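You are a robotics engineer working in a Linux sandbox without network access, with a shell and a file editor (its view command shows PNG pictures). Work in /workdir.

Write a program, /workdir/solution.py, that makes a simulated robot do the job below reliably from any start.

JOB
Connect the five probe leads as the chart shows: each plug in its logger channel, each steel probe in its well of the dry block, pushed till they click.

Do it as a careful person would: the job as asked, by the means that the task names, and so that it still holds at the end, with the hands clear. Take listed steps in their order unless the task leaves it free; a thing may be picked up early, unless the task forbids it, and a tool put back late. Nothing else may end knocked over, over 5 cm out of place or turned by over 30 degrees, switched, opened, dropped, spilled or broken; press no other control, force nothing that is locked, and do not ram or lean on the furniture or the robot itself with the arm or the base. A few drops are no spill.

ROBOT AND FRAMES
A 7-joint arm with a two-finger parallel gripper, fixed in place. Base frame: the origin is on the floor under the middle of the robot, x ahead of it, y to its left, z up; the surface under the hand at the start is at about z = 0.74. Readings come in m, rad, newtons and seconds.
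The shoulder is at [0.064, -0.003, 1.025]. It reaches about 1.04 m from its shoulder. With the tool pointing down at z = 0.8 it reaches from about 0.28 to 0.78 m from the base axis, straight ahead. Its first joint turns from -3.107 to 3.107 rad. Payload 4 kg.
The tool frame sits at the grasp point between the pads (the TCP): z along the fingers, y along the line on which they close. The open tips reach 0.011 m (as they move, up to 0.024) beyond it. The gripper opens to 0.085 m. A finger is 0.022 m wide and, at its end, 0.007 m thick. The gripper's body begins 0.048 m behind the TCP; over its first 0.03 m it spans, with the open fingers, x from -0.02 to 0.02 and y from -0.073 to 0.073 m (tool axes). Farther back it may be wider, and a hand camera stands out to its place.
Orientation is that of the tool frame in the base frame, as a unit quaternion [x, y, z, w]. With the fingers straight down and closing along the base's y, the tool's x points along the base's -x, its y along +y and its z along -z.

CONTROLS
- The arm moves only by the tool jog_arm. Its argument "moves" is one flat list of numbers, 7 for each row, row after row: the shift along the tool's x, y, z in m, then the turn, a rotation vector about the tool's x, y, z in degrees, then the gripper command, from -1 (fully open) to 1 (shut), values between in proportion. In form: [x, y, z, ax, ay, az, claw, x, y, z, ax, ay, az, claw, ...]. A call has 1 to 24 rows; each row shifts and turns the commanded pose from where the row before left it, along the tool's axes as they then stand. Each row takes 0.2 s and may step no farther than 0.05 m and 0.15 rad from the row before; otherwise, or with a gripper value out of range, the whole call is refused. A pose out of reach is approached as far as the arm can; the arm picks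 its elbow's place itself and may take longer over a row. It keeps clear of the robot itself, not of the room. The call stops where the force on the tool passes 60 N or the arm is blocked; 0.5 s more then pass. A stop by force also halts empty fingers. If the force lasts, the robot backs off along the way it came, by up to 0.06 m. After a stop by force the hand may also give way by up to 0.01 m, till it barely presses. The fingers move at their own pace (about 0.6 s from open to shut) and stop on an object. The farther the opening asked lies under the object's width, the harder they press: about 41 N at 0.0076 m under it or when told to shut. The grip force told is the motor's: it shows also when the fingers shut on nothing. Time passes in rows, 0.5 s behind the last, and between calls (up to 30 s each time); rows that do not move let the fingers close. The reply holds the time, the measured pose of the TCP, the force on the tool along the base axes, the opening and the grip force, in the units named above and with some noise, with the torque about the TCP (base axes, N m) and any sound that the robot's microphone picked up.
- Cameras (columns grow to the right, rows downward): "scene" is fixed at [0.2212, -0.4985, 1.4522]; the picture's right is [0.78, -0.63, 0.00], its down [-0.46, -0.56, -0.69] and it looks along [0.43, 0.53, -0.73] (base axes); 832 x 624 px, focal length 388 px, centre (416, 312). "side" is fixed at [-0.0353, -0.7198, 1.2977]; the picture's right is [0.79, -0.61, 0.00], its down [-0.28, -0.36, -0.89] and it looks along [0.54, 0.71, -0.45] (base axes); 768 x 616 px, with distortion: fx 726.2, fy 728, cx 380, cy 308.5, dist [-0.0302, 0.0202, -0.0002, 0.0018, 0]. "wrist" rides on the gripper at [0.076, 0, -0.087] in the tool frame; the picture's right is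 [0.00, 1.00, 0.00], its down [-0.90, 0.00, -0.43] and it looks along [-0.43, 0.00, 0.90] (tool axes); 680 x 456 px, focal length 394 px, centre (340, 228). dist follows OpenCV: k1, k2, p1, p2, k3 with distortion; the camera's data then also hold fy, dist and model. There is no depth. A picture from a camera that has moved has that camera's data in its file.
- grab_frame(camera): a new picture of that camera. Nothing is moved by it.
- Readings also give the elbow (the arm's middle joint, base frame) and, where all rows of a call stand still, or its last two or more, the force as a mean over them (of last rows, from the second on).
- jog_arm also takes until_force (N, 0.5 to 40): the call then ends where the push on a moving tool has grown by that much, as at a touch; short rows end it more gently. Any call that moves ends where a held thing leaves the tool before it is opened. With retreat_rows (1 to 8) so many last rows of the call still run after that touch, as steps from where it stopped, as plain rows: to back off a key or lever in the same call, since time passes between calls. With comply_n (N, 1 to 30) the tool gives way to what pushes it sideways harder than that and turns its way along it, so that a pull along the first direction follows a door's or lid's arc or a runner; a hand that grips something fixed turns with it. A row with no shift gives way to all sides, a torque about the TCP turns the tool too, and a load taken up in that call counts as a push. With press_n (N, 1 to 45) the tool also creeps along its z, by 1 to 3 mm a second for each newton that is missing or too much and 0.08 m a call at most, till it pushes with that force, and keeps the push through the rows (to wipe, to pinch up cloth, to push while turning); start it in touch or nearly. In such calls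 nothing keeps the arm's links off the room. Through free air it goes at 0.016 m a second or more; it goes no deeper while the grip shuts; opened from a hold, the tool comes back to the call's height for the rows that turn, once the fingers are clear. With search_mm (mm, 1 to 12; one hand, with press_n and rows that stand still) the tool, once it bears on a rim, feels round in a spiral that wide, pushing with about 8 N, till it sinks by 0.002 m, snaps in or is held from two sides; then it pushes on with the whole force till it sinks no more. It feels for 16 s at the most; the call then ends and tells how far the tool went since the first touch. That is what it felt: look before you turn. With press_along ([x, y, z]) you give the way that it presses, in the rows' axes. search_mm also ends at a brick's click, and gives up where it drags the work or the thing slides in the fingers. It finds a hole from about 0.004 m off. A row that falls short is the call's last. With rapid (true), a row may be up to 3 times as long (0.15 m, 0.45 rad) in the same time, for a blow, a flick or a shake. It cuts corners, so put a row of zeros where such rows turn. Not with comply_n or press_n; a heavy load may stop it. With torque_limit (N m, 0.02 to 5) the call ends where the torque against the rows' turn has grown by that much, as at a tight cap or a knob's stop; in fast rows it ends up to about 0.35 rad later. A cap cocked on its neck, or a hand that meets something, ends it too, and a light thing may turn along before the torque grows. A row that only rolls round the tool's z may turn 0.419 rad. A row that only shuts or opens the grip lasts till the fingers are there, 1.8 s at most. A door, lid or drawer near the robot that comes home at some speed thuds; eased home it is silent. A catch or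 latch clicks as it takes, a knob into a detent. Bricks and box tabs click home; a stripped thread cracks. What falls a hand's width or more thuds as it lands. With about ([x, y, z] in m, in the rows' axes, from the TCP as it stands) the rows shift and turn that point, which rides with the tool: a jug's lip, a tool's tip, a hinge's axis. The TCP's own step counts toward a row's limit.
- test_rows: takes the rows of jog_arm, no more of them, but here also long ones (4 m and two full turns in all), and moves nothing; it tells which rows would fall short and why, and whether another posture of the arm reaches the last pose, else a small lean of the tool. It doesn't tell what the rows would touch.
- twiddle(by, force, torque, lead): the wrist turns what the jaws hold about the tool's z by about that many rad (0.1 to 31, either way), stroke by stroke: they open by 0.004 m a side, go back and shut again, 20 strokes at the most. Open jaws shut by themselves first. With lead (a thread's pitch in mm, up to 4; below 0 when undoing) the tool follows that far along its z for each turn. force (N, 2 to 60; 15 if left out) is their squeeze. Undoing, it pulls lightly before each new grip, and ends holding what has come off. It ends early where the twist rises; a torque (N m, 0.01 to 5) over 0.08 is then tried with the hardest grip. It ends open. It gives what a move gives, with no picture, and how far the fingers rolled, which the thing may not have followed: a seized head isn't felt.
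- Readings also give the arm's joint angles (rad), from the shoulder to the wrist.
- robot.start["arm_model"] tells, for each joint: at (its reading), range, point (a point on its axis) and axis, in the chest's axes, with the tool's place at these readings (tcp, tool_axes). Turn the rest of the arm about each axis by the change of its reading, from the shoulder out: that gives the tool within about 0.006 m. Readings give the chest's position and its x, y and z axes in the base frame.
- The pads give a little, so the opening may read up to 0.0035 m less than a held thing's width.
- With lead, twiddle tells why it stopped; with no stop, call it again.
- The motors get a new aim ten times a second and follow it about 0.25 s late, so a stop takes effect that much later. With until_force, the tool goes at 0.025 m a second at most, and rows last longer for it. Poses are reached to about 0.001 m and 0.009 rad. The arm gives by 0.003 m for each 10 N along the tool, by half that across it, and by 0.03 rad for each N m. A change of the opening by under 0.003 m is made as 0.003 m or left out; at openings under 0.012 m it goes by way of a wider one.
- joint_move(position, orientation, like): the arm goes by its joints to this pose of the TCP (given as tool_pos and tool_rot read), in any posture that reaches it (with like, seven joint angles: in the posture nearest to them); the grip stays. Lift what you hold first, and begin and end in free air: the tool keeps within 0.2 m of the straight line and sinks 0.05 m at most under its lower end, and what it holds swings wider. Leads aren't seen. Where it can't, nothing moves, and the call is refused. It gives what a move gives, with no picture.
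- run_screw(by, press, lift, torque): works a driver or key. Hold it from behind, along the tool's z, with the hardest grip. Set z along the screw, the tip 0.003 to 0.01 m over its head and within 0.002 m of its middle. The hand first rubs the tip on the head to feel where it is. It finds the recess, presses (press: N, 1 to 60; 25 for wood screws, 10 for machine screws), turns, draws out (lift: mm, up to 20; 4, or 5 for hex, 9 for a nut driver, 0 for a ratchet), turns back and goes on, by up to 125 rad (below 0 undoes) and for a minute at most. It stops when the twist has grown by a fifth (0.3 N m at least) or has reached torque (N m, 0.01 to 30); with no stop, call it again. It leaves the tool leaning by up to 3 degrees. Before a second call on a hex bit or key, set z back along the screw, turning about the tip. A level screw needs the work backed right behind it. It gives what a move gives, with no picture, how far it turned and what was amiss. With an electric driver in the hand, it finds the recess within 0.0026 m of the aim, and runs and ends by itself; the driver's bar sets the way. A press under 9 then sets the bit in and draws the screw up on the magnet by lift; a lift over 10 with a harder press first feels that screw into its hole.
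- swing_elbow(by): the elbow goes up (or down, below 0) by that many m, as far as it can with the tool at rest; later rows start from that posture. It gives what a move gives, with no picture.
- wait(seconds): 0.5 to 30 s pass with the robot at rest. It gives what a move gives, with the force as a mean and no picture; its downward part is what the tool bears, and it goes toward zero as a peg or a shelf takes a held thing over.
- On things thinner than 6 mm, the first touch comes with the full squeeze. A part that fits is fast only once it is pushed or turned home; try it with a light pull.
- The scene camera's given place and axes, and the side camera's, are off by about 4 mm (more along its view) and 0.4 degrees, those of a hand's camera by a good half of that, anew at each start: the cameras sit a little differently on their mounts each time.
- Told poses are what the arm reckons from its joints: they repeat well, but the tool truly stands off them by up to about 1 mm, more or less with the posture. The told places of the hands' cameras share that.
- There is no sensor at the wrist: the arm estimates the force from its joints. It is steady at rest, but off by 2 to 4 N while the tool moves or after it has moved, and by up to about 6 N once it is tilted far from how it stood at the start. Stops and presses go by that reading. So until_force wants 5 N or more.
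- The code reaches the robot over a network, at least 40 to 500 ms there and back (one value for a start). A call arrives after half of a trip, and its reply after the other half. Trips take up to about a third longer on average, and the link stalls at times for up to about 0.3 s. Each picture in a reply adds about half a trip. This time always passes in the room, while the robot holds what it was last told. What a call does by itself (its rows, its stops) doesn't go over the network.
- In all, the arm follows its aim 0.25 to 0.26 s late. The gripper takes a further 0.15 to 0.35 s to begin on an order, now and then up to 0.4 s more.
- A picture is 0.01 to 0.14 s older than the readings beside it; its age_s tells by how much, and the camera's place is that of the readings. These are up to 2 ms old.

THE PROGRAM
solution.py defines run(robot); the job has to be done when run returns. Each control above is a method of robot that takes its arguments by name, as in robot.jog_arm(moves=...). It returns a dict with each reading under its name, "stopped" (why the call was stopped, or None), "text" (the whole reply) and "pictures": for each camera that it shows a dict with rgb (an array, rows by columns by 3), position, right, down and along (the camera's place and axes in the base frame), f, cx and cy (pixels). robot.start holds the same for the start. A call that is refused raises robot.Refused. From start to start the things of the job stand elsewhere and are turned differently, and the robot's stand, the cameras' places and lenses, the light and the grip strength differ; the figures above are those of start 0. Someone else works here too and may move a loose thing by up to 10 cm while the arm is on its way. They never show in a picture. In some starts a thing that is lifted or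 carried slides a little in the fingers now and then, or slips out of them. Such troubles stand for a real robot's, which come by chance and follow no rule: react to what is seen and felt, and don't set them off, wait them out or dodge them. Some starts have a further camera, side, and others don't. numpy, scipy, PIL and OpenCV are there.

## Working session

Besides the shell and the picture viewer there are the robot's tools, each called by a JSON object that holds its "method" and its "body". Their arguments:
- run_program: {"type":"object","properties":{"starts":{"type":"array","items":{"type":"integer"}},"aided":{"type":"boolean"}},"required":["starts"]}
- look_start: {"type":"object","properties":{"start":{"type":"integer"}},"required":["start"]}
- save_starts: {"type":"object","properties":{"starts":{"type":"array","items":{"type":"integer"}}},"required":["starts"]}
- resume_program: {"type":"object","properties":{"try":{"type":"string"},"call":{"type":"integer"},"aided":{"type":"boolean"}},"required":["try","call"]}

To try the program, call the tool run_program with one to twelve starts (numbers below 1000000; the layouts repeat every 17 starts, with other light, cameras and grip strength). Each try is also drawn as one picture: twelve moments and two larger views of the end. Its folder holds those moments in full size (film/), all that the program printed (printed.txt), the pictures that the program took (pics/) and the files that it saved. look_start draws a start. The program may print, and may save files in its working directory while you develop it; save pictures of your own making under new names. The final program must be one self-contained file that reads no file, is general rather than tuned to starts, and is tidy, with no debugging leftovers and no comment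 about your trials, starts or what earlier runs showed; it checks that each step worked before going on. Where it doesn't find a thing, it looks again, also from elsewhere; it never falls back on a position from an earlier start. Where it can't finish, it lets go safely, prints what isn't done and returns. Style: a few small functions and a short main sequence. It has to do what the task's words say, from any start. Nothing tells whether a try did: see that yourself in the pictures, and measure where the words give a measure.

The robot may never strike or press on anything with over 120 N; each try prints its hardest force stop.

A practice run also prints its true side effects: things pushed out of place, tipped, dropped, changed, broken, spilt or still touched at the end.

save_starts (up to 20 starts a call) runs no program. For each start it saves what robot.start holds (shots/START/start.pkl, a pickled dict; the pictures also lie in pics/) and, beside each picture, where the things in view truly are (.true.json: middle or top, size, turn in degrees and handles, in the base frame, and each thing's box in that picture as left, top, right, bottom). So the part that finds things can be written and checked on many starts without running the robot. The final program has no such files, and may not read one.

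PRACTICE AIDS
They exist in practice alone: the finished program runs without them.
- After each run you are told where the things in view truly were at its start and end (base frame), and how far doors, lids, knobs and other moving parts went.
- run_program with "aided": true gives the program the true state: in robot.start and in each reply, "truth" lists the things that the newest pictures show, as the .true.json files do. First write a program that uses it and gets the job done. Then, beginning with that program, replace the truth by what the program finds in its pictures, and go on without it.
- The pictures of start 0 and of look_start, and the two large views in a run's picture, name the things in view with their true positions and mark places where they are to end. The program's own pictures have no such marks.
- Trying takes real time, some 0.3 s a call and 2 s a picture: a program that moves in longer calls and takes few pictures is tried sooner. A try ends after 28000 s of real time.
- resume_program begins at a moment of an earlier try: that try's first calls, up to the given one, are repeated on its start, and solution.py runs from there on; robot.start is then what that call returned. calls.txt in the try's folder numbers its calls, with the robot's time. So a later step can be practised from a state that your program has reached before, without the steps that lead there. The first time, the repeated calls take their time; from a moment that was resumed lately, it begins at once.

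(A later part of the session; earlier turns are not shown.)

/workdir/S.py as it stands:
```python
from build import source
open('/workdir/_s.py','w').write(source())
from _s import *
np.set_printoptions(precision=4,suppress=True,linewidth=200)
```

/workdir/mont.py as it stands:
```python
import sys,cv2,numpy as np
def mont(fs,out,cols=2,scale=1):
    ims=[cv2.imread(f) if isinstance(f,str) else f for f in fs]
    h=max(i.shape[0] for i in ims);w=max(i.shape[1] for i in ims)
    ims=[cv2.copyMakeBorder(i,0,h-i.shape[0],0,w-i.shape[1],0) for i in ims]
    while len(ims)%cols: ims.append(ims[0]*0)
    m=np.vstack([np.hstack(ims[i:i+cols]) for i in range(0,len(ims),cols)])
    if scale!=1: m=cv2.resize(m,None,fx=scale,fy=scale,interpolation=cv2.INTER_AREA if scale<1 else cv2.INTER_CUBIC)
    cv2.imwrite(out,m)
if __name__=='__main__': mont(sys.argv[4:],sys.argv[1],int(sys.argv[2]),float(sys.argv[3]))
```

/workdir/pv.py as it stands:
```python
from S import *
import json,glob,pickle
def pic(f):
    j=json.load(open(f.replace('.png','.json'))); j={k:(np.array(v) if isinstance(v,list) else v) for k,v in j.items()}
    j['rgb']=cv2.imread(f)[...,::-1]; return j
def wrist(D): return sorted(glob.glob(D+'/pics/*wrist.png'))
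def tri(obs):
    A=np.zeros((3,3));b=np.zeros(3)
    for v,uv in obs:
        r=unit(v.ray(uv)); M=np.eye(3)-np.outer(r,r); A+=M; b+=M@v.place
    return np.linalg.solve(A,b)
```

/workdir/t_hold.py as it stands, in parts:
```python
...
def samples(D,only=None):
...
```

```bash
cd /workdir; cat src/j_seat.py src/k_main.py; cat dbg.py; cat lg.sh; cat pm.py
```

```text
# ---------------------------------------------------------------- pushing an end home

def aim(arm, bench, hold):
    """The socket's place as the camera sees it from the aiming pose."""
    box, index = bench.boxes[hold.kind], bench.wiring[hold.colour, hold.kind]
    filled = [bench.wiring[key] for key in bench.seated if key[1] == hold.kind]
    start, views = arm.pose, []
    for side in (0, 0.01, -0.01):
        if side:
            arm.fly(start.shifted(side * left_of(box.yaw) - 0.015 * heading(box.yaw)))
        views.append(arm.view(bench.lens))
        seen = [sighting for sighting in sightings(views, box, 0.004) if sighting[1] not in filled]
        if labels_agree(views[-1], box) and (len(seen) > 1 or index in [number for _, number, _ in seen]):
            return box.socket(index) + np.median([view.on_level(pixel, SOCKET_Z) - box.socket(number)
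                                                  for view, number, pixel in seen], axis=0)
    raise Mishap(f"the socket for the {hold.colour} {hold.kind} does not show where it was")


def home_pose(arm, bench, hold, socket):
    """The tool's pose at which the held end is home, the hand leaning as little as keeps it off both boxes."""
    box, neighbour, hand = bench.boxes[hold.kind], bench.boxes[OTHER[hold.kind]], hand_points(GRIP_OPENING)
    tip, yaw = socket + PIN_LENGTH[hold.kind] * heading(box.yaw), nearest_turn(box.yaw, arm.pose.yaw)
    for tilt in hold.tilt + np.arange(0, 0.061, 0.01):
        poses = [hold.pose_for(tip, yaw, tilt, roll) for roll in np.linspace(-0.5, 0.5, 21)]
        home = max(poses, key=lambda pose: min(neighbour.distance(pose.from_tool(hand)).min(), 0.012) - 0.005 * abs(pose.roll))
        if tilt < 0.55 and box.distance(home.from_tool(hand)).min() > 0.0005:
            return home
    raise Mishap(f"the {hold.colour} {hold.kind} has slid too far in the fingers")


def line_up(arm, bench, hold, socket):
    """From in front of the socket: the home pose for the socket and for the end as the camera now sees them."""
    yaw, view = bench.boxes[hold.kind].yaw, arm.view(bench.lens)
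    pixel = find_hole(view, socket, yaw, 0.0025)
    if pixel is not None:
        socket = view.place + view.ray(pixel) * ((socket - view.place) @ heading(yaw)) / (view.ray(pixel) @ heading(yaw))
    return home_pose(arm, bench, measure_hold(view, hold), socket)


def depth_short(arm, home):
    return (home.place - arm.pose.place) @ heading(home.yaw)


def enter(arm, home, length):
    """Brings the pin gently into the socket; False if something stops it before its tip is in."""
    way, inside = heading(home.yaw), min(length / 2, 0.011)
    if not arm.go(home.shifted(-(length + 0.006) * way), step=0.005, until_force=9):
        return False
    arm.settle(home.shifted(-(length + 0.005) * way))
    return arm.go(home.shifted((inside - length) * way), step=0.002, until_force=6) or length - depth_short(arm, home) > inside - 0.003


def push_home(arm, home):
    """Pushes on, at last in short steps, till the catch is heard; then lets the push off. False if it stays silent."""
    def step(length):
        return [*(length * way @ arm.pose.axes), 0, 0, 0]

    way, snaps = heading(home.yaw), arm.snaps
    arm.jog([step(0.003)] * int(depth_short(arm, home) / 0.003))
    for _ in range(15):
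        if arm.snaps > snaps or depth_short(arm, home) < -0.01 or -arm.force @ way > 50:
            break
        arm.jog([step(0.003), step(0)])
    arm.jog([step(min(arm.force @ way, 0) / 2200)])
    return arm.snaps > snaps


def let_go(arm):
    """Opens the fingers on a seated end and draws them off it."""
    arm.open_to(GRIP_OPENING)
    back = arm.pose.shifted(-0.003 * heading(arm.pose.yaw))
    clear = back.shifted(-0.025 * back.axes[:, 2] - 0.002 * heading(back.yaw))
    arm.fly(back, clear, clear.shifted(0.08 * UP - 0.004 * heading(back.yaw)), step=0.025)


def seat(arm, bench, hold):
    """From the aiming pose: pushes the held end into its socket and lets go."""
    check_held(arm)
    socket, length = aim(arm, bench, hold), PIN_LENGTH[hold.kind]
    home = home_pose(arm, bench, hold, socket)
    ready = home.shifted(-(length + 0.014) * heading(home.yaw))
    arm.fly(ready.at_height(arm.pose.place[2]), ready.shifted(0.075 * UP))
    if not arm.go(ready, step=0.01, until_force=9):
        raise Mishap("something is in the way in front of the socket")
    for left, up in ((0, 0), (0, -2), (0, 2), (1.5, 0), (-1.5, 0), (0, -4), (0, 4)):
        check_held(arm)
        home = line_up(arm, bench, hold, socket).shifted((left * left_of(home.yaw) + up * UP) / 1000)
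        entered = enter(arm, home, length)
        if entered and push_home(arm, home):
            return let_go(arm)
        arm.go(home.shifted(-(length + 0.006) * heading(home.yaw)), ready, step=0.004)
        if entered:
            break
    raise Mishap(f"the {hold.colour} {hold.kind} did not click into its socket")


def seating_gap(bench, view, colour, kind):
    """How far the barrel stands off its socket; None if no barrel shows there."""
    yaw, mask = bench.boxes[kind].yaw, blur(barrel_mask(view, colour), 1.2)
    contrast, gap = max((outline_contrast(view, mask, bench.socket(colour, kind) - (gap + BARREL_LENGTH / 2) * heading(yaw), yaw), gap)
                        for gap in np.arange(-0.003, PIN_LENGTH[kind], 0.0005))
    return gap if contrast > 0.35 else None


def press_again(arm, bench, colour, kind, gap):
    """Takes an end that stands off its socket by the gap and pushes it home."""
    grip = Pose(np.zeros(3), 0, GRIP_TILT)
    hold = Hold(colour, kind, np.array([0, 0, 0.02]) + GRIP_BEHIND * heading(0) @ grip.axes, GRIP_TILT)
    home = arm.wound(home_pose(arm, bench, hold, bench.socket(colour, kind)))
    grip = home.shifted(-gap * heading(home.yaw))
    arm.open_to(GRIP_OPENING)
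    arm.travel(grip.shifted(-0.1 * grip.axes[:, 2]))
    if arm.go(grip, step=0.01, until_force=7):
        arm.open_to(0)
        push_home(arm, home)
    let_go(arm)


def inspect(arm, bench, kind):
    """Looks at the ends seated in a box. One that stands off is pushed again; one that has come out is struck off."""
    view = check_box(arm, bench, kind)
    for colour in [colour for colour in COLOURS if (colour, kind) in bench.seated]:
        gap = seating_gap(bench, view, colour, kind)
        if gap is not None and gap > 0.005:
            press_again(arm, bench, colour, kind, gap)
        elif gap is None and find_hole(view, bench.socket(colour, kind), bench.boxes[kind].yaw, 0.002) is not None:
            bench.seated.remove((colour, kind))
# ---------------------------------------------------------------- the job

def options(arm, bench, views, colour):
    """(cost, grasp, place of the lead's other end) for each loose end of the lead that the views show.

    A lead that is begun comes first, then those that no other lies on, from the middle of the table outward.
    """
    seated = [bench.socket(colour, kind) for kind in OTHER if (colour, kind) in bench.seated]
    ends, found = loose_ends(bench, colour, views)[:3], []
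    lead_cost = -10 if seated else min(covering(bench, views, colour) / 3, 8) + 3 * (len(ends) < 2)
    for rank, end in enumerate(ends):
        grasp = plan_grasp(arm, bench, views, end)
        other_end = (seated + [other.middle for other in ends if other is not end] + [end.middle])[0]
        doubt = 8 * (rank >= 2 - len(seated)) + 8 * ramp(end.quality, 600, 200)
        if grasp:
            found.append((lead_cost + doubt + grasp.cost + 6 * bench.aside(end.middle), grasp, other_end))
    return found


def choose(arm, bench, laid, failures):
    """The grasp to make next and the place of that lead's other end. A lead that was just laid down comes first."""
    if laid:
        found = options(arm, bench, [look_at(arm, bench, laid[1], TABLE + 0.27)], laid[0])
        if found and min(cost for cost, _, _ in found) < 6:
            return min(found, key=lambda option: option[0])[1:]
    counts = {colour: sum((colour, kind) in bench.seated for kind in OTHER) for colour in COLOURS}
    for wider in (False, True):
        survey(arm, bench, wider)
        found = [option for c in COLOURS if counts[c] < 2 for option in options(arm, bench, bench.views, c)]
        if found and {c for c in COLOURS if counts[c] == 1} <= {grasp.end.colour for cost, grasp, _ in found if cost < 0}:
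            break
    if not found:
        raise Mishap("no further end could be found and taken")
    return min(found, key=lambda option: option[0] + 3 * failures[option[1].end.colour])[1:]


def connect(arm, bench, grasp, other_end):
    """Takes an end and seats it, or lays it where it can be taken better. Returns where a loose end was laid, if one was."""
    grasp = take(arm, bench, grasp)
    try:
        hold = lift(arm, bench, grasp)
        if not grasp.direct:
            return hold.colour, set_down(arm, bench, grasp, other_end)
        first = (hold.colour, OTHER[hold.kind]) not in bench.seated
        if first:
            free_end, other_end = other_end, landing_spot(arm, bench, hold, other_end)
            carry_hanging(arm, bench, hold, free_end, other_end)
        else:
            carry_tethered(arm, other_end, aiming_pose(arm, bench, hold))
        seat(arm, bench, hold)
    except Mishap:
        if 0.002 < arm.opening < 0.02:
            set_down(arm, bench, grasp, other_end)
        raise
    bench.seated.add((hold.colour, hold.kind))
    for kind in OTHER if len(bench.seated) == len(bench.wiring) else [hold.kind]:
        inspect(arm, bench, kind)
    return (hold.colour, other_end) if first else None


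def connect_all(arm, bench):
    failures, laid = dict.fromkeys(COLOURS, 0), None
    for _ in range(40):
        if len(bench.seated) == len(bench.wiring) or sum(failures.values()) > 7:
            return
        grasp, other_end = choose(arm, bench, laid, failures)
        try:
            laid = connect(arm, bench, grasp, other_end)
        except Mishap as mishap:
            print(f"Trying again: {mishap}.")
            failures[grasp.end.colour] += 1
            laid = None
            arm.open_to(GRIP_OPENING)
            for kind in OTHER:
                inspect(arm, bench, kind)


def run(robot):
    arm, bench = Arm(robot), Bench()
    try:
        arm.take_stance()
        find_boxes(arm, bench)
        study_chart(arm, bench)
        connect_all(arm, bench)
    except (Mishap, robot.Refused) as mishap:
        print(f"Stopped: {mishap}.")
    arm.go(arm.pose.at_height(CLEAR_HEIGHT))
    left = [f"{colour} {kind}" for colour in COLOURS for kind in OTHER if (colour, kind) not in bench.seated]
    print(f"Not connected: {', '.join(left)}." if left else "All five leads are connected.")
np.set_printoptions(precision=4,suppress=True,linewidth=220)
import pickle,time as _time,traceback,base64
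STD=('time','tool_pos','tool_rot','wrist_force','moment','opening','finger_force','joint angles','elbow',"joints allow a turn about the tool's z of",'chest position','chest axes','mean force')
LOG=open('log.txt','w'); G={'calls':0,'pics':0,'depth':0,'t':0,'truth':{},'verbose':None}; VIEWS=[]
def log(*a):
    print(f"{G['calls']:4d} {G['t']:6.1f} "+' '*G['depth']+' '.join(str(x) for x in a),file=LOG,flush=True)
class Spy:
    def __init__(s,r): s.r=r; s.start=r.start; s.Refused=r.Refused
    def __getattr__(s,n):
        f=getattr(s.r,n)
        def g(**k):
            r=f(**k); G['calls']+=1; G['t']=r.get('time',G['t'])
            for t in r.get('truth') or []: G['truth'][t['name']]=t
            if n=='grab_frame': G['pics']+=1
            else:
                extra=[x[:150] for x in r['text'].split('\n') if x.split(':')[0] not in STD]
                if G['verbose'] is not None:
                    S=G['verbose']; A=np.array([heading(S.yaw),left_of(S.yaw),UP])
                    log('.',(A@(np.array(r['tool_pos'])-S.place)*1000).round(1),'F',(A@r['wrist_force']).round(1),'M',(A@r['moment']).round(2),'op',r['opening'],{a:b for a,b in k.items() if a not in('moves','press_along')},extra)
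                elif extra: log('.',n,r['tool_pos'],r['wrist_force'],extra)
                q=r['joint angles']
                if abs(q[2])>0.8 and abs(q[2]-G.get('q3',0))>0.3: log('. SWIVEL',q,r['tool_pos'])
                G['q3']=q[2]
            return r
        return g
def short(x):
    if isinstance(x,Pose): return f"P({x.place} y{x.yaw:.2f} t{x.tilt:.2f} r{x.roll:.2f})"
    if isinstance(x,End): return f"E({x.colour} {x.middle[:2]} y{x.yaw:.2f} q{x.quality:.0f})"
    if isinstance(x,Grasp): return f"G({short(x.end)} {short(x.pose)} direct={x.direct} c{x.cost:.2f})"
    if isinstance(x,Hold): return f"H({x.colour} {x.kind} {x.front} t{x.tilt:.3f})"
    if isinstance(x,Box): return f"B({x.takes} {x.middle[:2]} {np.degrees(x.yaw):.2f})"
    if isinstance(x,(Arm,Bench,View)): return ''
    if isinstance(x,(list,tuple)): return '['+' '.join(short(y) for y in x)+']'
    if isinstance(x,np.ndarray) and x.size>12: return 'arr'
    if isinstance(x,float): return f'{x:.4f}'
    return str(x)
def wrap(name,before=None,after=None,quiet=False):
    if name not in globals(): return
    f=globals()[name]
    def g(*a,**k):
        if not quiet: log(name,short(a)[:260])
        G['depth']+=1
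        try:
            if before: before(*a,**k)
            r=f(*a,**k)
            if after: after(r,*a,**k)
        except Mishap as m:
            log('!!',name,m); raise
        finally:
            G['depth']-=1
            if name in('enter','push_home'): G['verbose']=None
        if name!='options' and r is not None and short(r).strip('[] '): log(name,'->',short(r)[:400])
        return r
    globals()[name]=g
_view=Arm.view
def view(self,lens):
    v=_view(self,lens); v.n=G['pics']; log('view',G['pics'],short(self.pose),'q3,7',self.reading['joint angles'][2],self.reading['joint angles'][6])
    VIEWS.append(dict(n=G['pics'],call=G['calls'],opening=self.opening,stack=[f.name for f in traceback.extract_stack() if f.name not in('g','view')][-4:],truth=dict(G['truth'])))
    pickle.dump(VIEWS,open('views.pkl','wb')); return v
Arm.view=view
def scene(arm,tag):
    if SCENES: arm.robot.grab_frame(camera='scene'); log('scene',G['pics'],tag)
def dump(arm,bench):
    st=dict(lens=bench.lens.__dict__,boxes={k:b.__dict__ for k,b in bench.boxes.items()},chart=bench.chart and bench.chart.__dict__,wiring=bench.wiring,edge=bench.edge,seated=bench.seated,misses=bench.misses,shoulder=arm.shoulder,claw=arm.claw,views=[v.n for v in bench.views])
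    pickle.dump(st,open(f"state_{G['calls']:04d}.pkl",'wb'))
def true_hold(P,colour):
    c=[(np.linalg.norm(np.array(t['centre'])-P.from_tool(np.array([-0.01,0,0.02]))),k,t) for k,t in G['truth'].items() if k in(colour+' plug',colour+' probe')]
    if not c or min(c,key=lambda x:x[0])[0]>0.04: return None
    _,k,t=min(c,key=lambda x:x[0]); pitch=np.radians(t.get('tilt',90)-90)
    front=np.array(t['centre'])+heading(P.yaw,pitch)*(0.015 if 'plug' in k else 0)
    dy=np.radians(t['yaw']-90)-P.yaw
    return Hold(*k.split(),(front-P.place)@P.axes,P.tilt-pitch),np.degrees((dy+np.pi/2)%np.pi-np.pi/2)
def cmp_hold(P,hold):
    t=true_hold(P,hold.colour)
    if t:
        T,dy=t; L=PIN_LENGTH[hold.kind]
        log('TRUE',T.kind,'WRONG KIND' if T.kind!=hold.kind else '','tip true-est',(Pose(np.zeros(3),0,hold.tilt).axes@(T.point(L,0)-hold.point(L,0))*1000).round(1),'pitch true %.1f est %.1f dyaw %.1f'%(np.degrees(P.tilt-T.tilt),np.degrees(P.tilt-hold.tilt),dy))
def set_verbose(arm,home,*a): G['verbose']=home
def after_pick(r,arm,bench,*a):
    G['bench']=bench
    if a[0].direct: cmp_hold(arm.pose,r)
def after_measure(r,view,hold): cmp_hold(Pose.of(view.tool_place,view.tool_axes,0),r)
def true_box(kind):
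    for k,t in G['truth'].items():
        if k==('logger' if kind=='plug' else 'dry block'): return t
def after_line(home,arm,bench,hold,socket):
    box=bench.boxes[hold.kind]; A=np.array([heading(box.yaw),left_of(box.yaw),UP])
    log('aim-model',(A@(socket-bench.socket(hold.colour,hold.kind))*1000).round(1),'hole-aim',G.get('hole') if G.get('hole') is None else (A@(G['hole']-socket)*1000).round(1))
_find_hole=find_hole
def find_hole(view,place,yaw,reach):
    px=_find_hole(view,place,yaw,reach); w=heading(yaw)
    G['hole']=None if px is None else view.place+view.ray(px)*((place-view.place)@w)/(view.ray(px)@w)
    return px
def after_check(r,arm,bench,takes):
    b=bench.boxes[takes]; o=G.setdefault('box0',{}).get(takes)
    if o and (flat_distance(b.middle,o.middle)>0.002 or abs(b.yaw-o.yaw)>0.01): log('box moved',takes,((b.middle-o.middle)*1000).round(1)[:2],np.degrees(b.yaw-o.yaw).round(2))
    G['box0'][takes]=b
def after_boxes(r,arm,bench):
    G['box0']=dict(bench.boxes); log(short(list(bench.boxes.values())),bench.lens)
def after_choose(r,arm,bench,*a):
    dump(arm,bench)
SCENES=True
for n in('find_box','study_chart','survey','look_closely','carry_hanging','carry_tethered','set_down','aim'): wrap(n)
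for n in('read_chart','find_front_edge','loose_ends','landing_spot'): wrap(n,quiet=True)
wrap('options',quiet=True,after=lambda r,a,b,v,c:log('OPT',c,[(round(float(x[0]),1),int(x[1].direct),int(x[1].end.quality)) for x in r]) )
wrap('find_boxes',after=after_boxes)
wrap('check_box',after=after_check)
wrap('seating_gap',quiet=True,after=lambda r,b,v,c,k:G.setdefault('gaps',{}).update({c[0]+k[1]:r and round(float(r)*1000,1)}))
wrap('choose',after=after_choose)
wrap('take'); wrap('lift',after=after_pick); wrap('long_pin_edges',quiet=True); wrap('press_again'); wrap('labels_agree',quiet=True)
wrap('measure_hold',quiet=True,after=after_measure); wrap('line_up',quiet=True,after=after_line)
wrap('seat',before=lambda arm,*a:scene(arm,'seat'))
wrap('enter',before=set_verbose); wrap('push_home',before=set_verbose)
wrap('connect')
_run=run
def run(robot):
    t0=_time.time()
    try: _run(Spy(robot))
    except Exception: log(traceback.format_exc()); print(traceback.format_exc()[-600:])
    print(*[f'{k}:{v}' for k,v in G.get('gaps',{}).items() if v is None or abs(v)>1.5],end=' '); print('calls',G['calls'],'pics',G['pics'],'t',G['t'],'real',round(_time.time()-t0),'cpu',round(_time.process_time()))
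# lg.sh run from to : compact log
awk -v a=${2:-0} -v b=${3:-99999} '$1>=a && $1<=b' $1/log.txt | grep -v -E "loose_ends|survey \[|choose \[|connect \[|take \[|lift \[|measure_hold|labels_agree -> True|look_closely \[|seat \[|aim \[|check_box \[|seating_gap|push_home \[" | sed -E 's/ +/ /g; s/stopped in row ([0-9]+): the force on the tool changed.*/UNTIL row \1/' | cut -c1-${W:-170}
import sys,glob,cv2
from mont import mont
# pm.py run cols scale n1 n2 ... : montage of the n-th grabbed pictures
D=sys.argv[1]; fs=sorted(f for f in glob.glob(D+'/pics/*.png') if not f.split('/')[-1].startswith('000_'))
ims=[]
for n in sys.argv[4:]:
    im=cv2.imread(fs[int(n)-1]); 
    if im.shape[0]!=456: im=cv2.resize(im,None,fx=456/im.shape[0],fy=456/im.shape[0],interpolation=cv2.INTER_AREA)
    cv2.putText(im,n,(5,25),0,0.8,(0,255,255),2); ims.append(im)
mont(ims,'v/a.png',int(sys.argv[2]),float(sys.argv[3]))
```

```bash
cd /workdir; cat src/c_boxes.py src/d_ends.py src/e_chart.py; cat ed.py build.py mont.py
```

```text
# ---------------------------------------------------------------- the logger and the dry block

@dataclass
class Box:
    """The logger (takes plugs) or the dry block (takes probes): its middle socket and the way that pins go in."""
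    takes: str
    middle: np.ndarray
    yaw: float

    def socket(self, index):
        return self.middle + np.multiply.outer(2 - np.asarray(index), left_of(self.yaw)) * SOCKET_PITCH

    def moved(self, change):
        return Box(self.takes, self.middle + [change[0], change[1], 0], self.yaw + change[2])

    def corners(self, margin=0.0):
        return np.array([at_height(self.middle + heading(self.yaw) * a + left_of(self.yaw) * b, z)
                         for a in (-margin, BOX_DEPTH + margin)
                         for b in (-BOX_WIDTH / 2 - margin, BOX_WIDTH / 2 + margin)
                         for z in (TABLE, TABLE + BOX_HEIGHT[self.takes] + margin)])

    def distance(self, points):
        offset = points - self.middle
        gaps = np.stack([np.abs(offset @ heading(self.yaw) - BOX_DEPTH / 2) - BOX_DEPTH / 2,
                         np.abs(offset @ left_of(self.yaw)) - BOX_WIDTH / 2,
                         points[..., 2] - TABLE - BOX_HEIGHT[self.takes]], axis=-1)
        return np.linalg.norm(np.maximum(gaps, 0), axis=-1) + np.minimum(gaps.max(axis=-1), 0)


def glyph(character):
    """The character in narrow bold print, 22 mm high, at two pixels a millimetre."""
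    canvas = np.zeros((200, 200), np.uint8)
    cv2.putText(canvas, character, (40, 150), cv2.FONT_HERSHEY_SIMPLEX, 5, 1, 1)
    x, y, width, height = cv2.boundingRect(canvas)
    strokes = cv2.resize(np.float32(canvas[y:y + height, x:x + width]), (round(16 * width / 70), 38), interpolation=cv2.INTER_AREA)
    margin = 36 - strokes.shape[1]
    strokes = np.pad(np.float32(strokes > 0), ((7, 7), (margin // 2, margin - margin // 2)))
    return blur(cv2.dilate(strokes, cv2.getStructuringElement(cv2.MORPH_ELLIPSE, (7, 7))), 1.5)


def fine_detail(image):
    detail = blur(image, 1) - blur(image, 3)
    return detail / np.sqrt(blur(detail ** 2, 6) + 9)


@cache
def printed_top(takes):
    """The vent slots and the sockets' labels on a box's top, at a pixel a millimetre, the front edge below."""
    across, behind = np.meshgrid(np.arange(-95, 96), np.arange(94, 3, -1))
    slots = ramp(np.abs(across % 9.85 - 4.925), 2.65, 1.65) * (np.abs(across) < 78) * ramp(np.abs(behind - 69.3), 19.5, 18.5)
    half_width, ink = (10, -1) if takes == "plug" else (13, 1)
    labels = np.zeros((91, 191))
    for index, label in enumerate(LABELS[takes]):
        column = 15 + 40 * index
        labels[67:89, column - half_width:column + half_width + 1] = cv2.resize(glyph(label), (2 * half_width + 1, 22))
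    return fine_detail(np.float32(100 * (ink * labels - slots)))


def seen_print(view, points):
    return fine_detail(view.warp(view.rgb, points)[..., 2]) * view.warp(view.clear_of_fingers, points)


def seen_top(view, box, margin=0.0):
    """What the view shows where printed_top would lie, and that far round it."""
    middle = at_height(box.middle + heading(box.yaw) * 0.049, TABLE + BOX_HEIGHT[box.takes])
    return seen_print(view, grid(middle, -left_of(box.yaw), -heading(box.yaw), 0.095 + margin, 0.045 + margin, 0.001))


def labels_agree(view, box):
    """Whether the labels over the sockets show where they should, rather than some sockets further along."""
    seen = seen_print(view, grid(box.middle + 0.027 * UP, -left_of(box.yaw), -UP, 0.195, 0.017, 0.001))
    match = cv2.matchTemplate(seen, printed_top(box.takes)[66:], cv2.TM_CCORR).max(axis=0)
    return abs(match.argmax() - 100) < 6


def top_likeness(view, box):
    """How well the view shows the box's top there: the slots and the labels count alike."""
    pairs = zip(*(np.split(top, [55]) for top in (seen_top(view, box), printed_top(box.takes))))
    return np.mean([np.sum(seen * printed) / np.sqrt(np.sum(seen ** 2) * np.sum(printed ** 2) + 1) for seen, printed in pairs])


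def find_top(view, box, reach, turn):
    """The likeness and the box that fit the view best, within that reach and turn of the given box."""
    def best_shift(angle):
        turned = box.moved([0, 0, angle])
        match = cv2.matchTemplate(seen_top(view, turned, reach), printed_top(box.takes), cv2.TM_CCORR)
        along, across = reach - np.array(np.unravel_index(match.argmax(), match.shape)) * 0.001
        return match.max(), [*(along * heading(turned.yaw) + across * left_of(turned.yaw))[:2], angle]

    start = max(map(best_shift, np.arange(-turn, turn, 0.035)))[1]
    change, likeness = climb(lambda change: top_likeness(view, box.moved(change)), start, [0.001, 0.001, 0.01])
    return likeness, box.moved(change)


def find_hole(view, place, yaw, reach):
    """The pixel of the empty socket that lies within reach of place, or None."""
    step, rim = 0.00025, 0.0055
    points = grid(place, left_of(yaw), UP, rim + reach, rim + reach, step)
    if not view.contains(view.project(points)).all():
        return None
    radii = np.linalg.norm(grid(np.zeros(3), heading(0), UP, rim, rim, step), axis=2)
    disc = blur(np.float32(radii > SOCKET_RADIUS), 0.7 / view.pixels_per_metre(place) / step)
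    match = cv2.matchTemplate(blur(view.warp(view.grey, points), 1), disc, cv2.TM_CCOEFF_NORMED)
    row, column = np.unravel_index(match.argmax(), match.shape)
    if match.max() < 0.75 or not (0 < row < len(match) - 1 and 0 < column < len(match) - 1):
        return None
    near = match[row - 1:row + 2, column - 1:column + 2]
    peak = [index + (a - c) / (2 * (a - 2 * b + c)) for index, (a, b, c) in ((column, near[1]), (row, near[:, 1]))]
    across, up = (np.array(peak) - (len(match) - 1) / 2) * step
    return view.project(place + across * left_of(yaw) + up * UP)


def sightings(views, box, reach):
    """(view, socket number, pixel) for each empty socket that a view shows from in front."""
    found = []
    for view in views:
        for index in range(5):
            if unit(box.socket(index) - view.place) @ heading(box.yaw) > 0.35:
                pixel = find_hole(view, box.socket(index), box.yaw, reach)
                if pixel is not None:
                    found.append((view, index, pixel))
    return found


def adjust(boxes, seen, lens):
    """The boxes' poses and the camera's seat that explain the sightings (one list a box) best."""
    def unpack(x):
        return [box.moved(x[6 + 3 * i:9 + 3 * i]) for i, box in enumerate(boxes)], replace(lens, mount=x[:6])

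    def misses(x):
        trial_boxes, trial_lens = unpack(x)
        pixels = [view.use(trial_lens).project(box.socket(index)) - pixel
                  for box, found in zip(trial_boxes, seen) for view, index, pixel in found]
        return np.concatenate(pixels + [x[:3] / 0.003, x[3:6] / 0.003])

    return unpack(least_squares(misses, np.r_[lens.mount, np.zeros(3 * len(boxes))], loss="soft_l1", x_scale=0.001).x)
# ---------------------------------------------------------------- the ends of the leads

@dataclass
class End:
    """A plug or probe: the middle of its barrel and the way that its pin points."""
    colour: str
    middle: np.ndarray
    yaw: float
    quality: float = 0.0

    def patch(self, half_across, half_along, step=0.001, ahead=0.0):
        return grid(self.middle + ahead * heading(self.yaw), left_of(self.yaw), heading(self.yaw), half_across, half_along, step)


def outline_contrast(view, mask, middle, yaw):
    """By how much the mask is stronger just inside a barrel's outline than just outside."""
    axis, ray = heading(yaw), unit(middle - view.place)
    side, forward = unit(np.cross(axis, ray)), unit(axis - (axis @ ray) * ray)
    bulge = np.cross(side, axis) * -np.sign(axis @ ray)
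    flank = np.linspace(-0.011, 0.011, 5)[:, None] * axis + BARREL_RADIUS * side
    face = BARREL_LENGTH / 2 * axis + 0.0055 * (np.outer([-0.8, -0.6, 0.6, 0.8], side) + np.outer([0.6, 0.8, 0.8, 0.6], bulge))
    outward = 0.002 * np.repeat([side, forward], [5, 4], axis=0)
    inside, outside = (sample(mask, view.project(middle + np.multiply.outer([1, -1], np.vstack([flank, face]) + sign * outward)))
                       for sign in (-1, 1))
    return np.mean(inside - outside)


def tail_evidence(view, end):
    """How well the dark boot, and then a thin line of the lead's colour, show behind the barrel."""
    boot = end.patch(0.008, 0.004, ahead=-BARREL_LENGTH / 2 - 0.005)
    light = cv2.blur(view.warp(view.rgb, boot).max(axis=2), (3, 3))
    darkness = 1 - light[:, 7:10].min() / (light[:, [0, -1]].mean(axis=0).max() + 1)
    cable = view.warp(view.mask(end.colour), end.patch(0.007, 0.003, ahead=-BARREL_LENGTH / 2 - 0.016))
    return darkness + 0.5 * np.mean(cable[:, 3:12].max(axis=1) - cable[:, [0, -1]].min(axis=1))


def fit_end(view, mask, guess):
    """The end whose barrel the mask shows about there and at that height, or None."""
    z, scale = guess.middle[2], view.pixels_per_metre(guess.middle)
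    (x, y, yaw), contrast = climb(lambda p: outline_contrast(view, mask, at_height(p, z), p[2]),
                                  [*guess.middle[:2], guess.yaw], [0.002, 0.002, 0.1])
    ends = [End(guess.colour, np.array([x, y, z]), yaw + turn) for turn in (0, np.pi)]
    tails = [tail_evidence(view, end) for end in ends]
    if contrast < np.interp(scale, [800, 1600], [0.4, 0.48]) or max(tails) < 0.5:
        return None
    return replace(ends[np.argmax(tails)], quality=contrast * (0.2 + np.ptp(tails)) * scale)


def barrel_mask(view, colour):
    """The colour's mask, carried on under other cables."""
    size = int(0.004 * view.f / (view.place[2] - TABLE)) * 2 + 3
    closed = cv2.morphologyEx(view.mask(colour), cv2.MORPH_CLOSE, cv2.getStructuringElement(cv2.MORPH_ELLIPSE, (size, size)))
    return np.maximum(view.mask(colour), closed * cv2.dilate(view.clutter(colour), np.ones((5, 5))))


def find_ends(view, colour, clear, z=TABLE + BARREL_RADIUS):
    """The ends of that colour which lie with their middles at height z, in the clear part of the picture."""
    mask = barrel_mask(view, colour)
    thickness = cv2.distanceTransform(np.uint8(mask > 0.4) * clear, cv2.DIST_L2, 5)
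    seeds = view.on_level(np.argwhere(thickness > 2)[:, ::-1], z)
    radii = thickness[thickness > 2] / view.pixels_per_metre(seeds)
    patches = cv2.connectedComponents(np.uint8(thickness > 2))[1][thickness > 2]
    fitting = (radii > 0.0036) & ~np.isin(patches, patches[radii > 0.016]) & (np.linalg.norm(seeds - view.place, axis=1) < 0.72)
    seeds = seeds[fitting][np.argsort(np.abs(radii[fitting] - BARREL_RADIUS))]
    mask, guesses, found = blur(mask, 1.2), [], []
    while len(seeds) and len(guesses) < 60:
        middle = seeds[flat_distance(seeds, seeds[0]) < 0.011].mean(axis=0)
        seeds = seeds[flat_distance(seeds, seeds[0]) > 0.011]
        contrast, yaw = max((outline_contrast(view, mask, middle, yaw), yaw) for yaw in np.arange(12) * np.pi / 12)
        guesses.append(End(colour, middle, yaw, contrast))
    for guess in sorted(guesses, key=lambda guess: -guess.quality)[:8]:
        end = fit_end(view, mask, guess) if guess.quality > 0.2 else None
        if end and all(flat_distance(end.middle, other.middle) > 0.012 for other in found):
            found += [end] * int(view.warp(clear, end.patch(0.005, 0.02, 0.005)).all())
    return found
# ---------------------------------------------------------------- the chart

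@dataclass
class Chart:
    """The leaning board: the middle of its lower edge, and the way that its reader faces."""
    foot: np.ndarray
    yaw: float

    def at(self, right, up):
        return self.foot - right * left_of(self.yaw) + up * heading(self.yaw, CHART_SLOPE)

    def corners(self):
        return np.array([self.at(side * CHART_WIDTH / 2, up) for side in (-1, 1) for up in (0, CHART_HEIGHT)])

    def distance(self, points):
        """From the board and the space under it, where its stand is."""
        offset = points - self.foot
        return np.max([offset @ heading(self.yaw, CHART_SLOPE + np.pi / 2), -offset @ heading(self.yaw),
                       np.abs(offset @ left_of(self.yaw)) - CHART_WIDTH / 2,
                       points[..., 2] - self.at(0, CHART_HEIGHT)[2]], axis=0)


def find_bar(view, colour):
    """The row of that colour's bar and the chart that it lies on, or None. The bar's length tells its distance."""
    filled = cv2.morphologyEx(np.uint8(view.mask(colour) > 0.5), cv2.MORPH_CLOSE, np.ones((5, 5)))
    for contour in cv2.findContours(filled, cv2.RETR_EXTERNAL, cv2.CHAIN_APPROX_SIMPLE)[0]:
        middle, (length, width), angle = cv2.minAreaRect(contour)
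        if length < width:
            length, width, angle = width, length, angle + 90
        ends = middle + np.outer([-0.5, 0.5], heading(np.radians(angle))[:2]) * (length + 0.5)
        if length < 80 or not 5 < length / (width + 1) < 14 or not view.contains(ends, 5).all():
            continue
        rays = view.ray(ends) / -view.ray(ends)[:, 2:]
        ends = view.place + rays * BAR_LENGTH / np.linalg.norm(rays[1] - rays[0])
        ups = CHART_ROWS - (ends[0, 2] - TABLE - CHART_FOOT) / np.sin(CHART_SLOPE)
        row = np.abs(ups).argmin()
        if abs(ups[row]) < 0.012 and cv2.contourArea(contour) > 0.6 * length * width:
            yaw = yaw_of(ends[1] - ends[0]) + np.pi / 2
            yaw += np.pi * (heading(yaw) @ (ends[0] - view.place) < 0)
            foot = ends.mean(axis=0) - CHART_ROWS[row] * heading(yaw, CHART_SLOPE)
            return row, Chart(at_height(foot, TABLE + CHART_FOOT), yaw)
    return None


def read_column(view, chart, right, characters):
    """For each row, which of the characters stands in that column; None if that is in doubt."""
    scores = []
    for up in CHART_ROWS:
        points = grid(chart.at(right, up), -left_of(chart.yaw), -heading(chart.yaw, CHART_SLOPE), 0.017, 0.017, 0.0005)
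        if not view.warp(view.clear_of_fingers, points[12:-12, 12:-12]).all():
            return None
        ink = -view.warp(view.grey, points)
        scores.append([cv2.matchTemplate(ink, glyph(c), cv2.TM_CCOEFF_NORMED).max() for c in characters])
    ranked = sorted((np.array(scores)[range(5), order].sum(), order) for order in permutations(range(5)))
    return ranked[-1][1] if ranked[-1][0] > max(2.5, ranked[-2][0] + 0.04) else None


def read_chart(view):
    """The chart and the socket number for each (colour, "plug" or "probe"), or None."""
    bars = [find_bar(view, colour) for colour in COLOURS[:4]]
    if None in bars or len({row for row, _ in bars}) < 4:
        return None
    rows, charts = zip(*bars)
    rows += tuple(set(range(5)) - set(rows))
    chart = Chart(np.mean([c.foot for c in charts], axis=0), yaw_of(sum(heading(c.yaw) for c in charts)))
    columns = {"plug": read_column(view, chart, -CHART_COLUMN, LABELS["plug"]),
               "probe": read_column(view, chart, CHART_COLUMN, LABELS["probe"])}
    if None in columns.values():
        return None
    return chart, {(colour, kind): columns[kind][row] for colour, row in zip(COLOURS, rows) for kind in columns}
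def edit(p,*pairs):
    p='/workdir/src/'+p; s=open(p).read()
    for a,b in pairs:
        if isinstance(a,tuple):
            i=s.index(a[0]); j=s.index(a[1],i) if a[1] else len(s); s=s[:i]+b+s[j:]
        else:
            assert a in s,(p,a); s=s.replace(a,b)
    open(p,'w').write(s.rstrip()+'\n')
import glob,sys
def source(): return '\n\n\n'.join(open(f).read().strip('\n') for f in sorted(glob.glob('/workdir/src/*.py')))+'\n'
if __name__=='__main__':
    s=source()
    for f in sys.argv[1:]: s+='\n\n'+open(f).read()
    open('/workdir/solution.py','w').write(s)
import sys,cv2,numpy as np
def mont(fs,out,cols=2,scale=1):
    ims=[cv2.imread(f) if isinstance(f,str) else f for f in fs]
    h=max(i.shape[0] for i in ims);w=max(i.shape[1] for i in ims)
    ims=[cv2.copyMakeBorder(i,0,h-i.shape[0],0,w-i.shape[1],0) for i in ims]
    while len(ims)%cols: ims.append(ims[0]*0)
    m=np.vstack([np.hstack(ims[i:i+cols]) for i in range(0,len(ims),cols)])
    if scale!=1: m=cv2.resize(m,None,fx=scale,fy=scale,interpolation=cv2.INTER_AREA if scale<1 else cv2.INTER_CUBIC)
    cv2.imwrite(out,m)
if __name__=='__main__': mont(sys.argv[4:],sys.argv[1],int(sys.argv[2]),float(sys.argv[3]))
```

```bash
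cd /workdir; for s in 0 1 3 6 7 9 11 13 14 15 16; do echo "== $s"; grep -E "long_pin_edges|lift ->|TRUE" runs/018_start$s/log.txt | awk '/long_pin_edges/{e=e" "$NF; next} /TRUE/{ if(e!=""){print $1, e, $4,$5,$6; e=""} }' ; done; cat t_pin.py; cat t_hold.py | head -60
```

```text
== 0
55  0.46059275 0.6022068 0.914479 probe tip true-est
141  0.018114956 0.026834365 0.014256361 plug tip true-est
246  0.009604417 0.018057749 0.01059116 plug tip true-est
356  0.016527984 0.045477867 0.05140954 plug WRONG KIND
426  0.053242017 0.052417226 0.07221811 plug WRONG KIND
487  0.032208838 0.014526929 0.012966171 plug tip true-est
607  0.5994024 0.59876937 0.64004964 probe tip true-est
694  0.08985624 0.0697341 0.16484359 probe tip true-est
== 1
55  0.28788313 0.22749062 1.3552893 probe tip true-est
139  0.020527145 0.014986387 0.014652293 plug tip true-est
226  0.07430144 0.15883566 0.27182198 probe tip true-est
312  0.019360255 0.026551744 0.035518687 plug tip true-est
454  0.027279953 0.025525233 0.020920439 plug tip true-est
== 3
53  0.34932613 2.2320225 1.7094938 probe tip true-est
138  0.25194868 0.30840755 0.32448587 probe tip true-est
246  0.01778203 0.022841152 0.02781308 plug tip true-est
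334  0.122737706 0.18308808 0.0819852 probe tip true-est
479  0.51735544 0.43858606 0.42486215 probe tip true-est
547  0.0138139045 0.010720168 0.0056774896 plug tip true-est
609  0.015490829 0.011857296 0.0146444915 plug tip true-est
642  0.012690809 0.013064245 0.015721597 plug tip true-est
706  0.018889207 0.016693838 0.0071276566 plug tip true-est
739  0.008324485 0.01396653 0.015092339 plug tip true-est
789  0.018678842 0.01691888 0.010341641 plug tip true-est
824  0.015814273 0.011082887 0.0137565425 plug tip true-est
== 6
53  0.39583176 0.48211458 0.523972 probe tip true-est
138  0.02249165 0.02017977 0.018177688 plug tip true-est
221  0.020860352 0.028937154 0.04723444 plug tip true-est
310  0.14350773 0.35124993 0.66284585 probe tip true-est
463  0.03890323 0.021630576 0.0364285 plug WRONG KIND
546  0.05285977 0.025512513 0.02309243 plug tip true-est
== 7
53  0.5942236 0.7122078 0.6947542 probe tip true-est
139  0.013088283 0.008689708 0.009739782 plug tip true-est
227  0.14132375 0.40806824 0.8201012 probe tip true-est
315  0.23833907 0.6646065 0.6814443 probe tip true-est
405  0.008973745 0.009522361 0.01359876 plug tip true-est
== 9
56  0.018519532 0.03364057 0.026749415 probe WRONG KIND
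105  0.00884097 0.007901448 0.0078484705 plug tip true-est
207  0.11972069 0.060686328 0.07125708 probe tip true-est
368  0.032798257 0.06944501 0.016985778 probe WRONG KIND
465  0.008163808 0.01663265 0.010193053 plug tip true-est
626  0.02344848 0.017620198 0.016523685 probe WRONG KIND
690  0.018433388 0.021504888 0.013792966 probe WRONG KIND
== 11
51  0.389653 0.20354673 0.18049665 probe tip true-est
215  0.0142287705 0.017477496 0.016017834 plug tip true-est
301  0.18713303 0.1430361 0.3491716 probe tip true-est
459  0.0070519247 0.0065367767 0.0088052945 plug tip true-est
594  0.052565556 0.26747435 0.22563745 probe tip true-est
== 13
50  0.4687269 0.8347936 0.8032234 probe tip true-est
163  0.023209553 0.00925378 0.01024285 plug tip true-est
250  0.022628674 0.069529995 0.098028645 plug WRONG KIND
313  0.58414644 0.7985924 2.4782126 probe tip true-est
397  0.13997398 0.13044989 0.0767382 probe tip true-est
== 14
54  0.014618481 0.013650822 0.009071281 plug tip true-est
139  0.16867478 0.15298839 0.22518294 probe tip true-est
250  0.018010067 0.020900588 0.020654628 plug tip true-est
336  0.21464159 0.14727205 0.27115697 probe tip true-est
433  0.08452261 0.12593304 0.22145563 probe tip true-est
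== 15
56  0.14000304 0.13752533 0.1992827 probe tip true-est
143  0.017546844 0.0068672854 0.008135275 plug tip true-est
232  0.1753037 0.43461275 0.45209107 probe tip true-est
318  0.2911253 0.61786646 0.53433937 probe tip true-est
409  0.19743545 0.32759187 0.29744616 probe tip true-est
== 16
54  0.19612847 0.28276503 0.29588604 probe tip true-est
141  0.36612567 0.09621899 0.11086191 probe tip true-est
244  0.03103771 0.017795837 0.021400424 plug tip true-est
329  0.030070657 0.024019958 0.010570859 plug tip true-est
419  0.028496457 0.018816402 0.031390276 plug tip true-est
from t_hold import *
def pin_edges(view, hold):
    points = view.from_tool(hold.point(np.arange(0.016, 0.03, 0.0005)[:, None], np.arange(-18, 19) * 0.0003, np.pi / 2))
    across = np.median(np.diff(view.warp(np.log(view.rgb + 10), points), axis=1), axis=0)
    edges = np.linalg.norm(across[1:-1]+across[2:]+across[:-2], axis=1)
    return np.minimum(edges[:-20],cv2.dilate(edges,np.ones((3,1))).ravel()[20:])[2:-2].max()
R={}
for D in sys.argv[1:]:
    for v,w,P,k,T in samples(D):
        st='pick' if 'pick_up' in v['stack'] else 'aim' if 'aim' in v['stack'] else 'line'
        H=Hold(*k,np.array([-0.0198,0,0.0223]),0.14 if st!='pick' else P.tilt)
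        R.setdefault((st,k[1]),[]).append((round(float(pin_edges(w,H)),3),D[-2:],v['n']))
for k,r in sorted(R.items()): r.sort(reverse=k[1]=='plug'); print(k,len(r),r[:6],r[len(r)//2][0])
from pv import *
import sys,re
def load(D):
    V=pickle.load(open(D+'/views.pkl','rb')); fs=sorted(f for f in glob.glob(D+'/pics/*.png') if '/000_' not in f)
    st=pickle.load(open(sorted(glob.glob(D+'/state_*'))[0],'rb')); return V,fs,Lens(**st['lens'])
def samples(D,only=None):
    V,fs,lens=load(D)
    for v in V:
        if not 0.012<v['opening']<0.017: continue
        if only and only not in ' '.join(v['stack']): continue
        w=View(pic(fs[v['n']-1]),lens,v['opening']); P=Pose.of(w.tool_place,w.tool_axes,0)
        c=[(np.linalg.norm(np.array(t['centre'])-P.from_tool(np.array([-0.01,0,0.02]))),k,t) for k,t in v['truth'].items() if 'plug' in k or k.endswith('probe')]
        if not c or min(c,key=lambda x:x[0])[0]>0.025: continue
        _,k,t=min(c,key=lambda x:x[0]); pitch=np.radians(t['tilt']-90)
        front=np.array(t['centre'])+heading(P.yaw,pitch)*(0.015 if 'plug' in k else 0)
        yield v,w,P,k.split(),Hold(*k.split(),(front-P.place)@P.axes*[1,0,1],P.tilt-pitch)
if __name__=='__main__':
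  R=[]
  for D in sys.argv[1:]:
    for v,w,P,k,T in samples(D):
        H=measure_hold(w,Hold(*k,np.array([-0.0198,0,0.0223]),0.14)); L=PIN_LENGTH[k[1]]
        res=w.rows-w.project(w.from_tool(T.point(*np.array(RIMS).T)))[:,1]
        e=Pose(np.zeros(3),0,0.14).axes@(H.point(L,0)-T.point(L,0))*1000
        so='enter' in ' '.join(v['stack'])
        R.append([so,*res,e[0],e[2],np.degrees(T.tilt-H.tilt)])
        print(v['n'],k,'SO' if so else '  ','true pitch %.0f'%np.degrees(0.14-T.tilt),'row res',res.round(1),'tip err x,z',e[[0,2]].round(1),'pitch err %.1f'%R[-1][-1])
  R=np.array(R); print(np.median(R,axis=0),np.median(np.abs(R-np.median(R,axis=0)),axis=0)*1.48)
```

```bash
cd /workdir; cat pv.py; cat > t_kind.py <<'E'
from t_hold import *
from mont import mont
def crop(w,s=2):
    return cv2.resize(np.uint8(w.rgb[150:400,240:440,::-1]),None,fx=s,fy=s,interpolation=cv2.INTER_CUBIC)
if __name__=='__main__':
    ims=[]
    for D,calls in (('018_start0',(356,426)),('018_start9',(56,368,626)),('018_start13',(250,)),('018_start6',(463,))):
        for v,w,P,k,T in samples('runs/'+D,'lift'):
            if any(0<=c-v['call']<6 for c in calls):
                im=crop(w,1.3); cv2.putText(im,f"{D[-2:]} {v['n']} {k[1]}",(2,15),0,0.5,(0,255,255),1); ims.append(im)
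    mont(ims,'v/a.png',6,1)
E
python3 t_kind.py
```

```text
from S import *
import json,glob,pickle
def pic(f):
    j=json.load(open(f.replace('.png','.json'))); j={k:(np.array(v) if isinstance(v,list) else v) for k,v in j.items()}
    j['rgb']=cv2.imread(f)[...,::-1]; return j
def wrist(D): return sorted(glob.glob(D+'/pics/*wrist.png'))
def tri(obs):
    A=np.zeros((3,3));b=np.zeros(3)
    for v,uv in obs:
        r=unit(v.ray(uv)); M=np.eye(3)-np.outer(r,r); A+=M; b+=M@v.place
    return np.linalg.solve(A,b)
```

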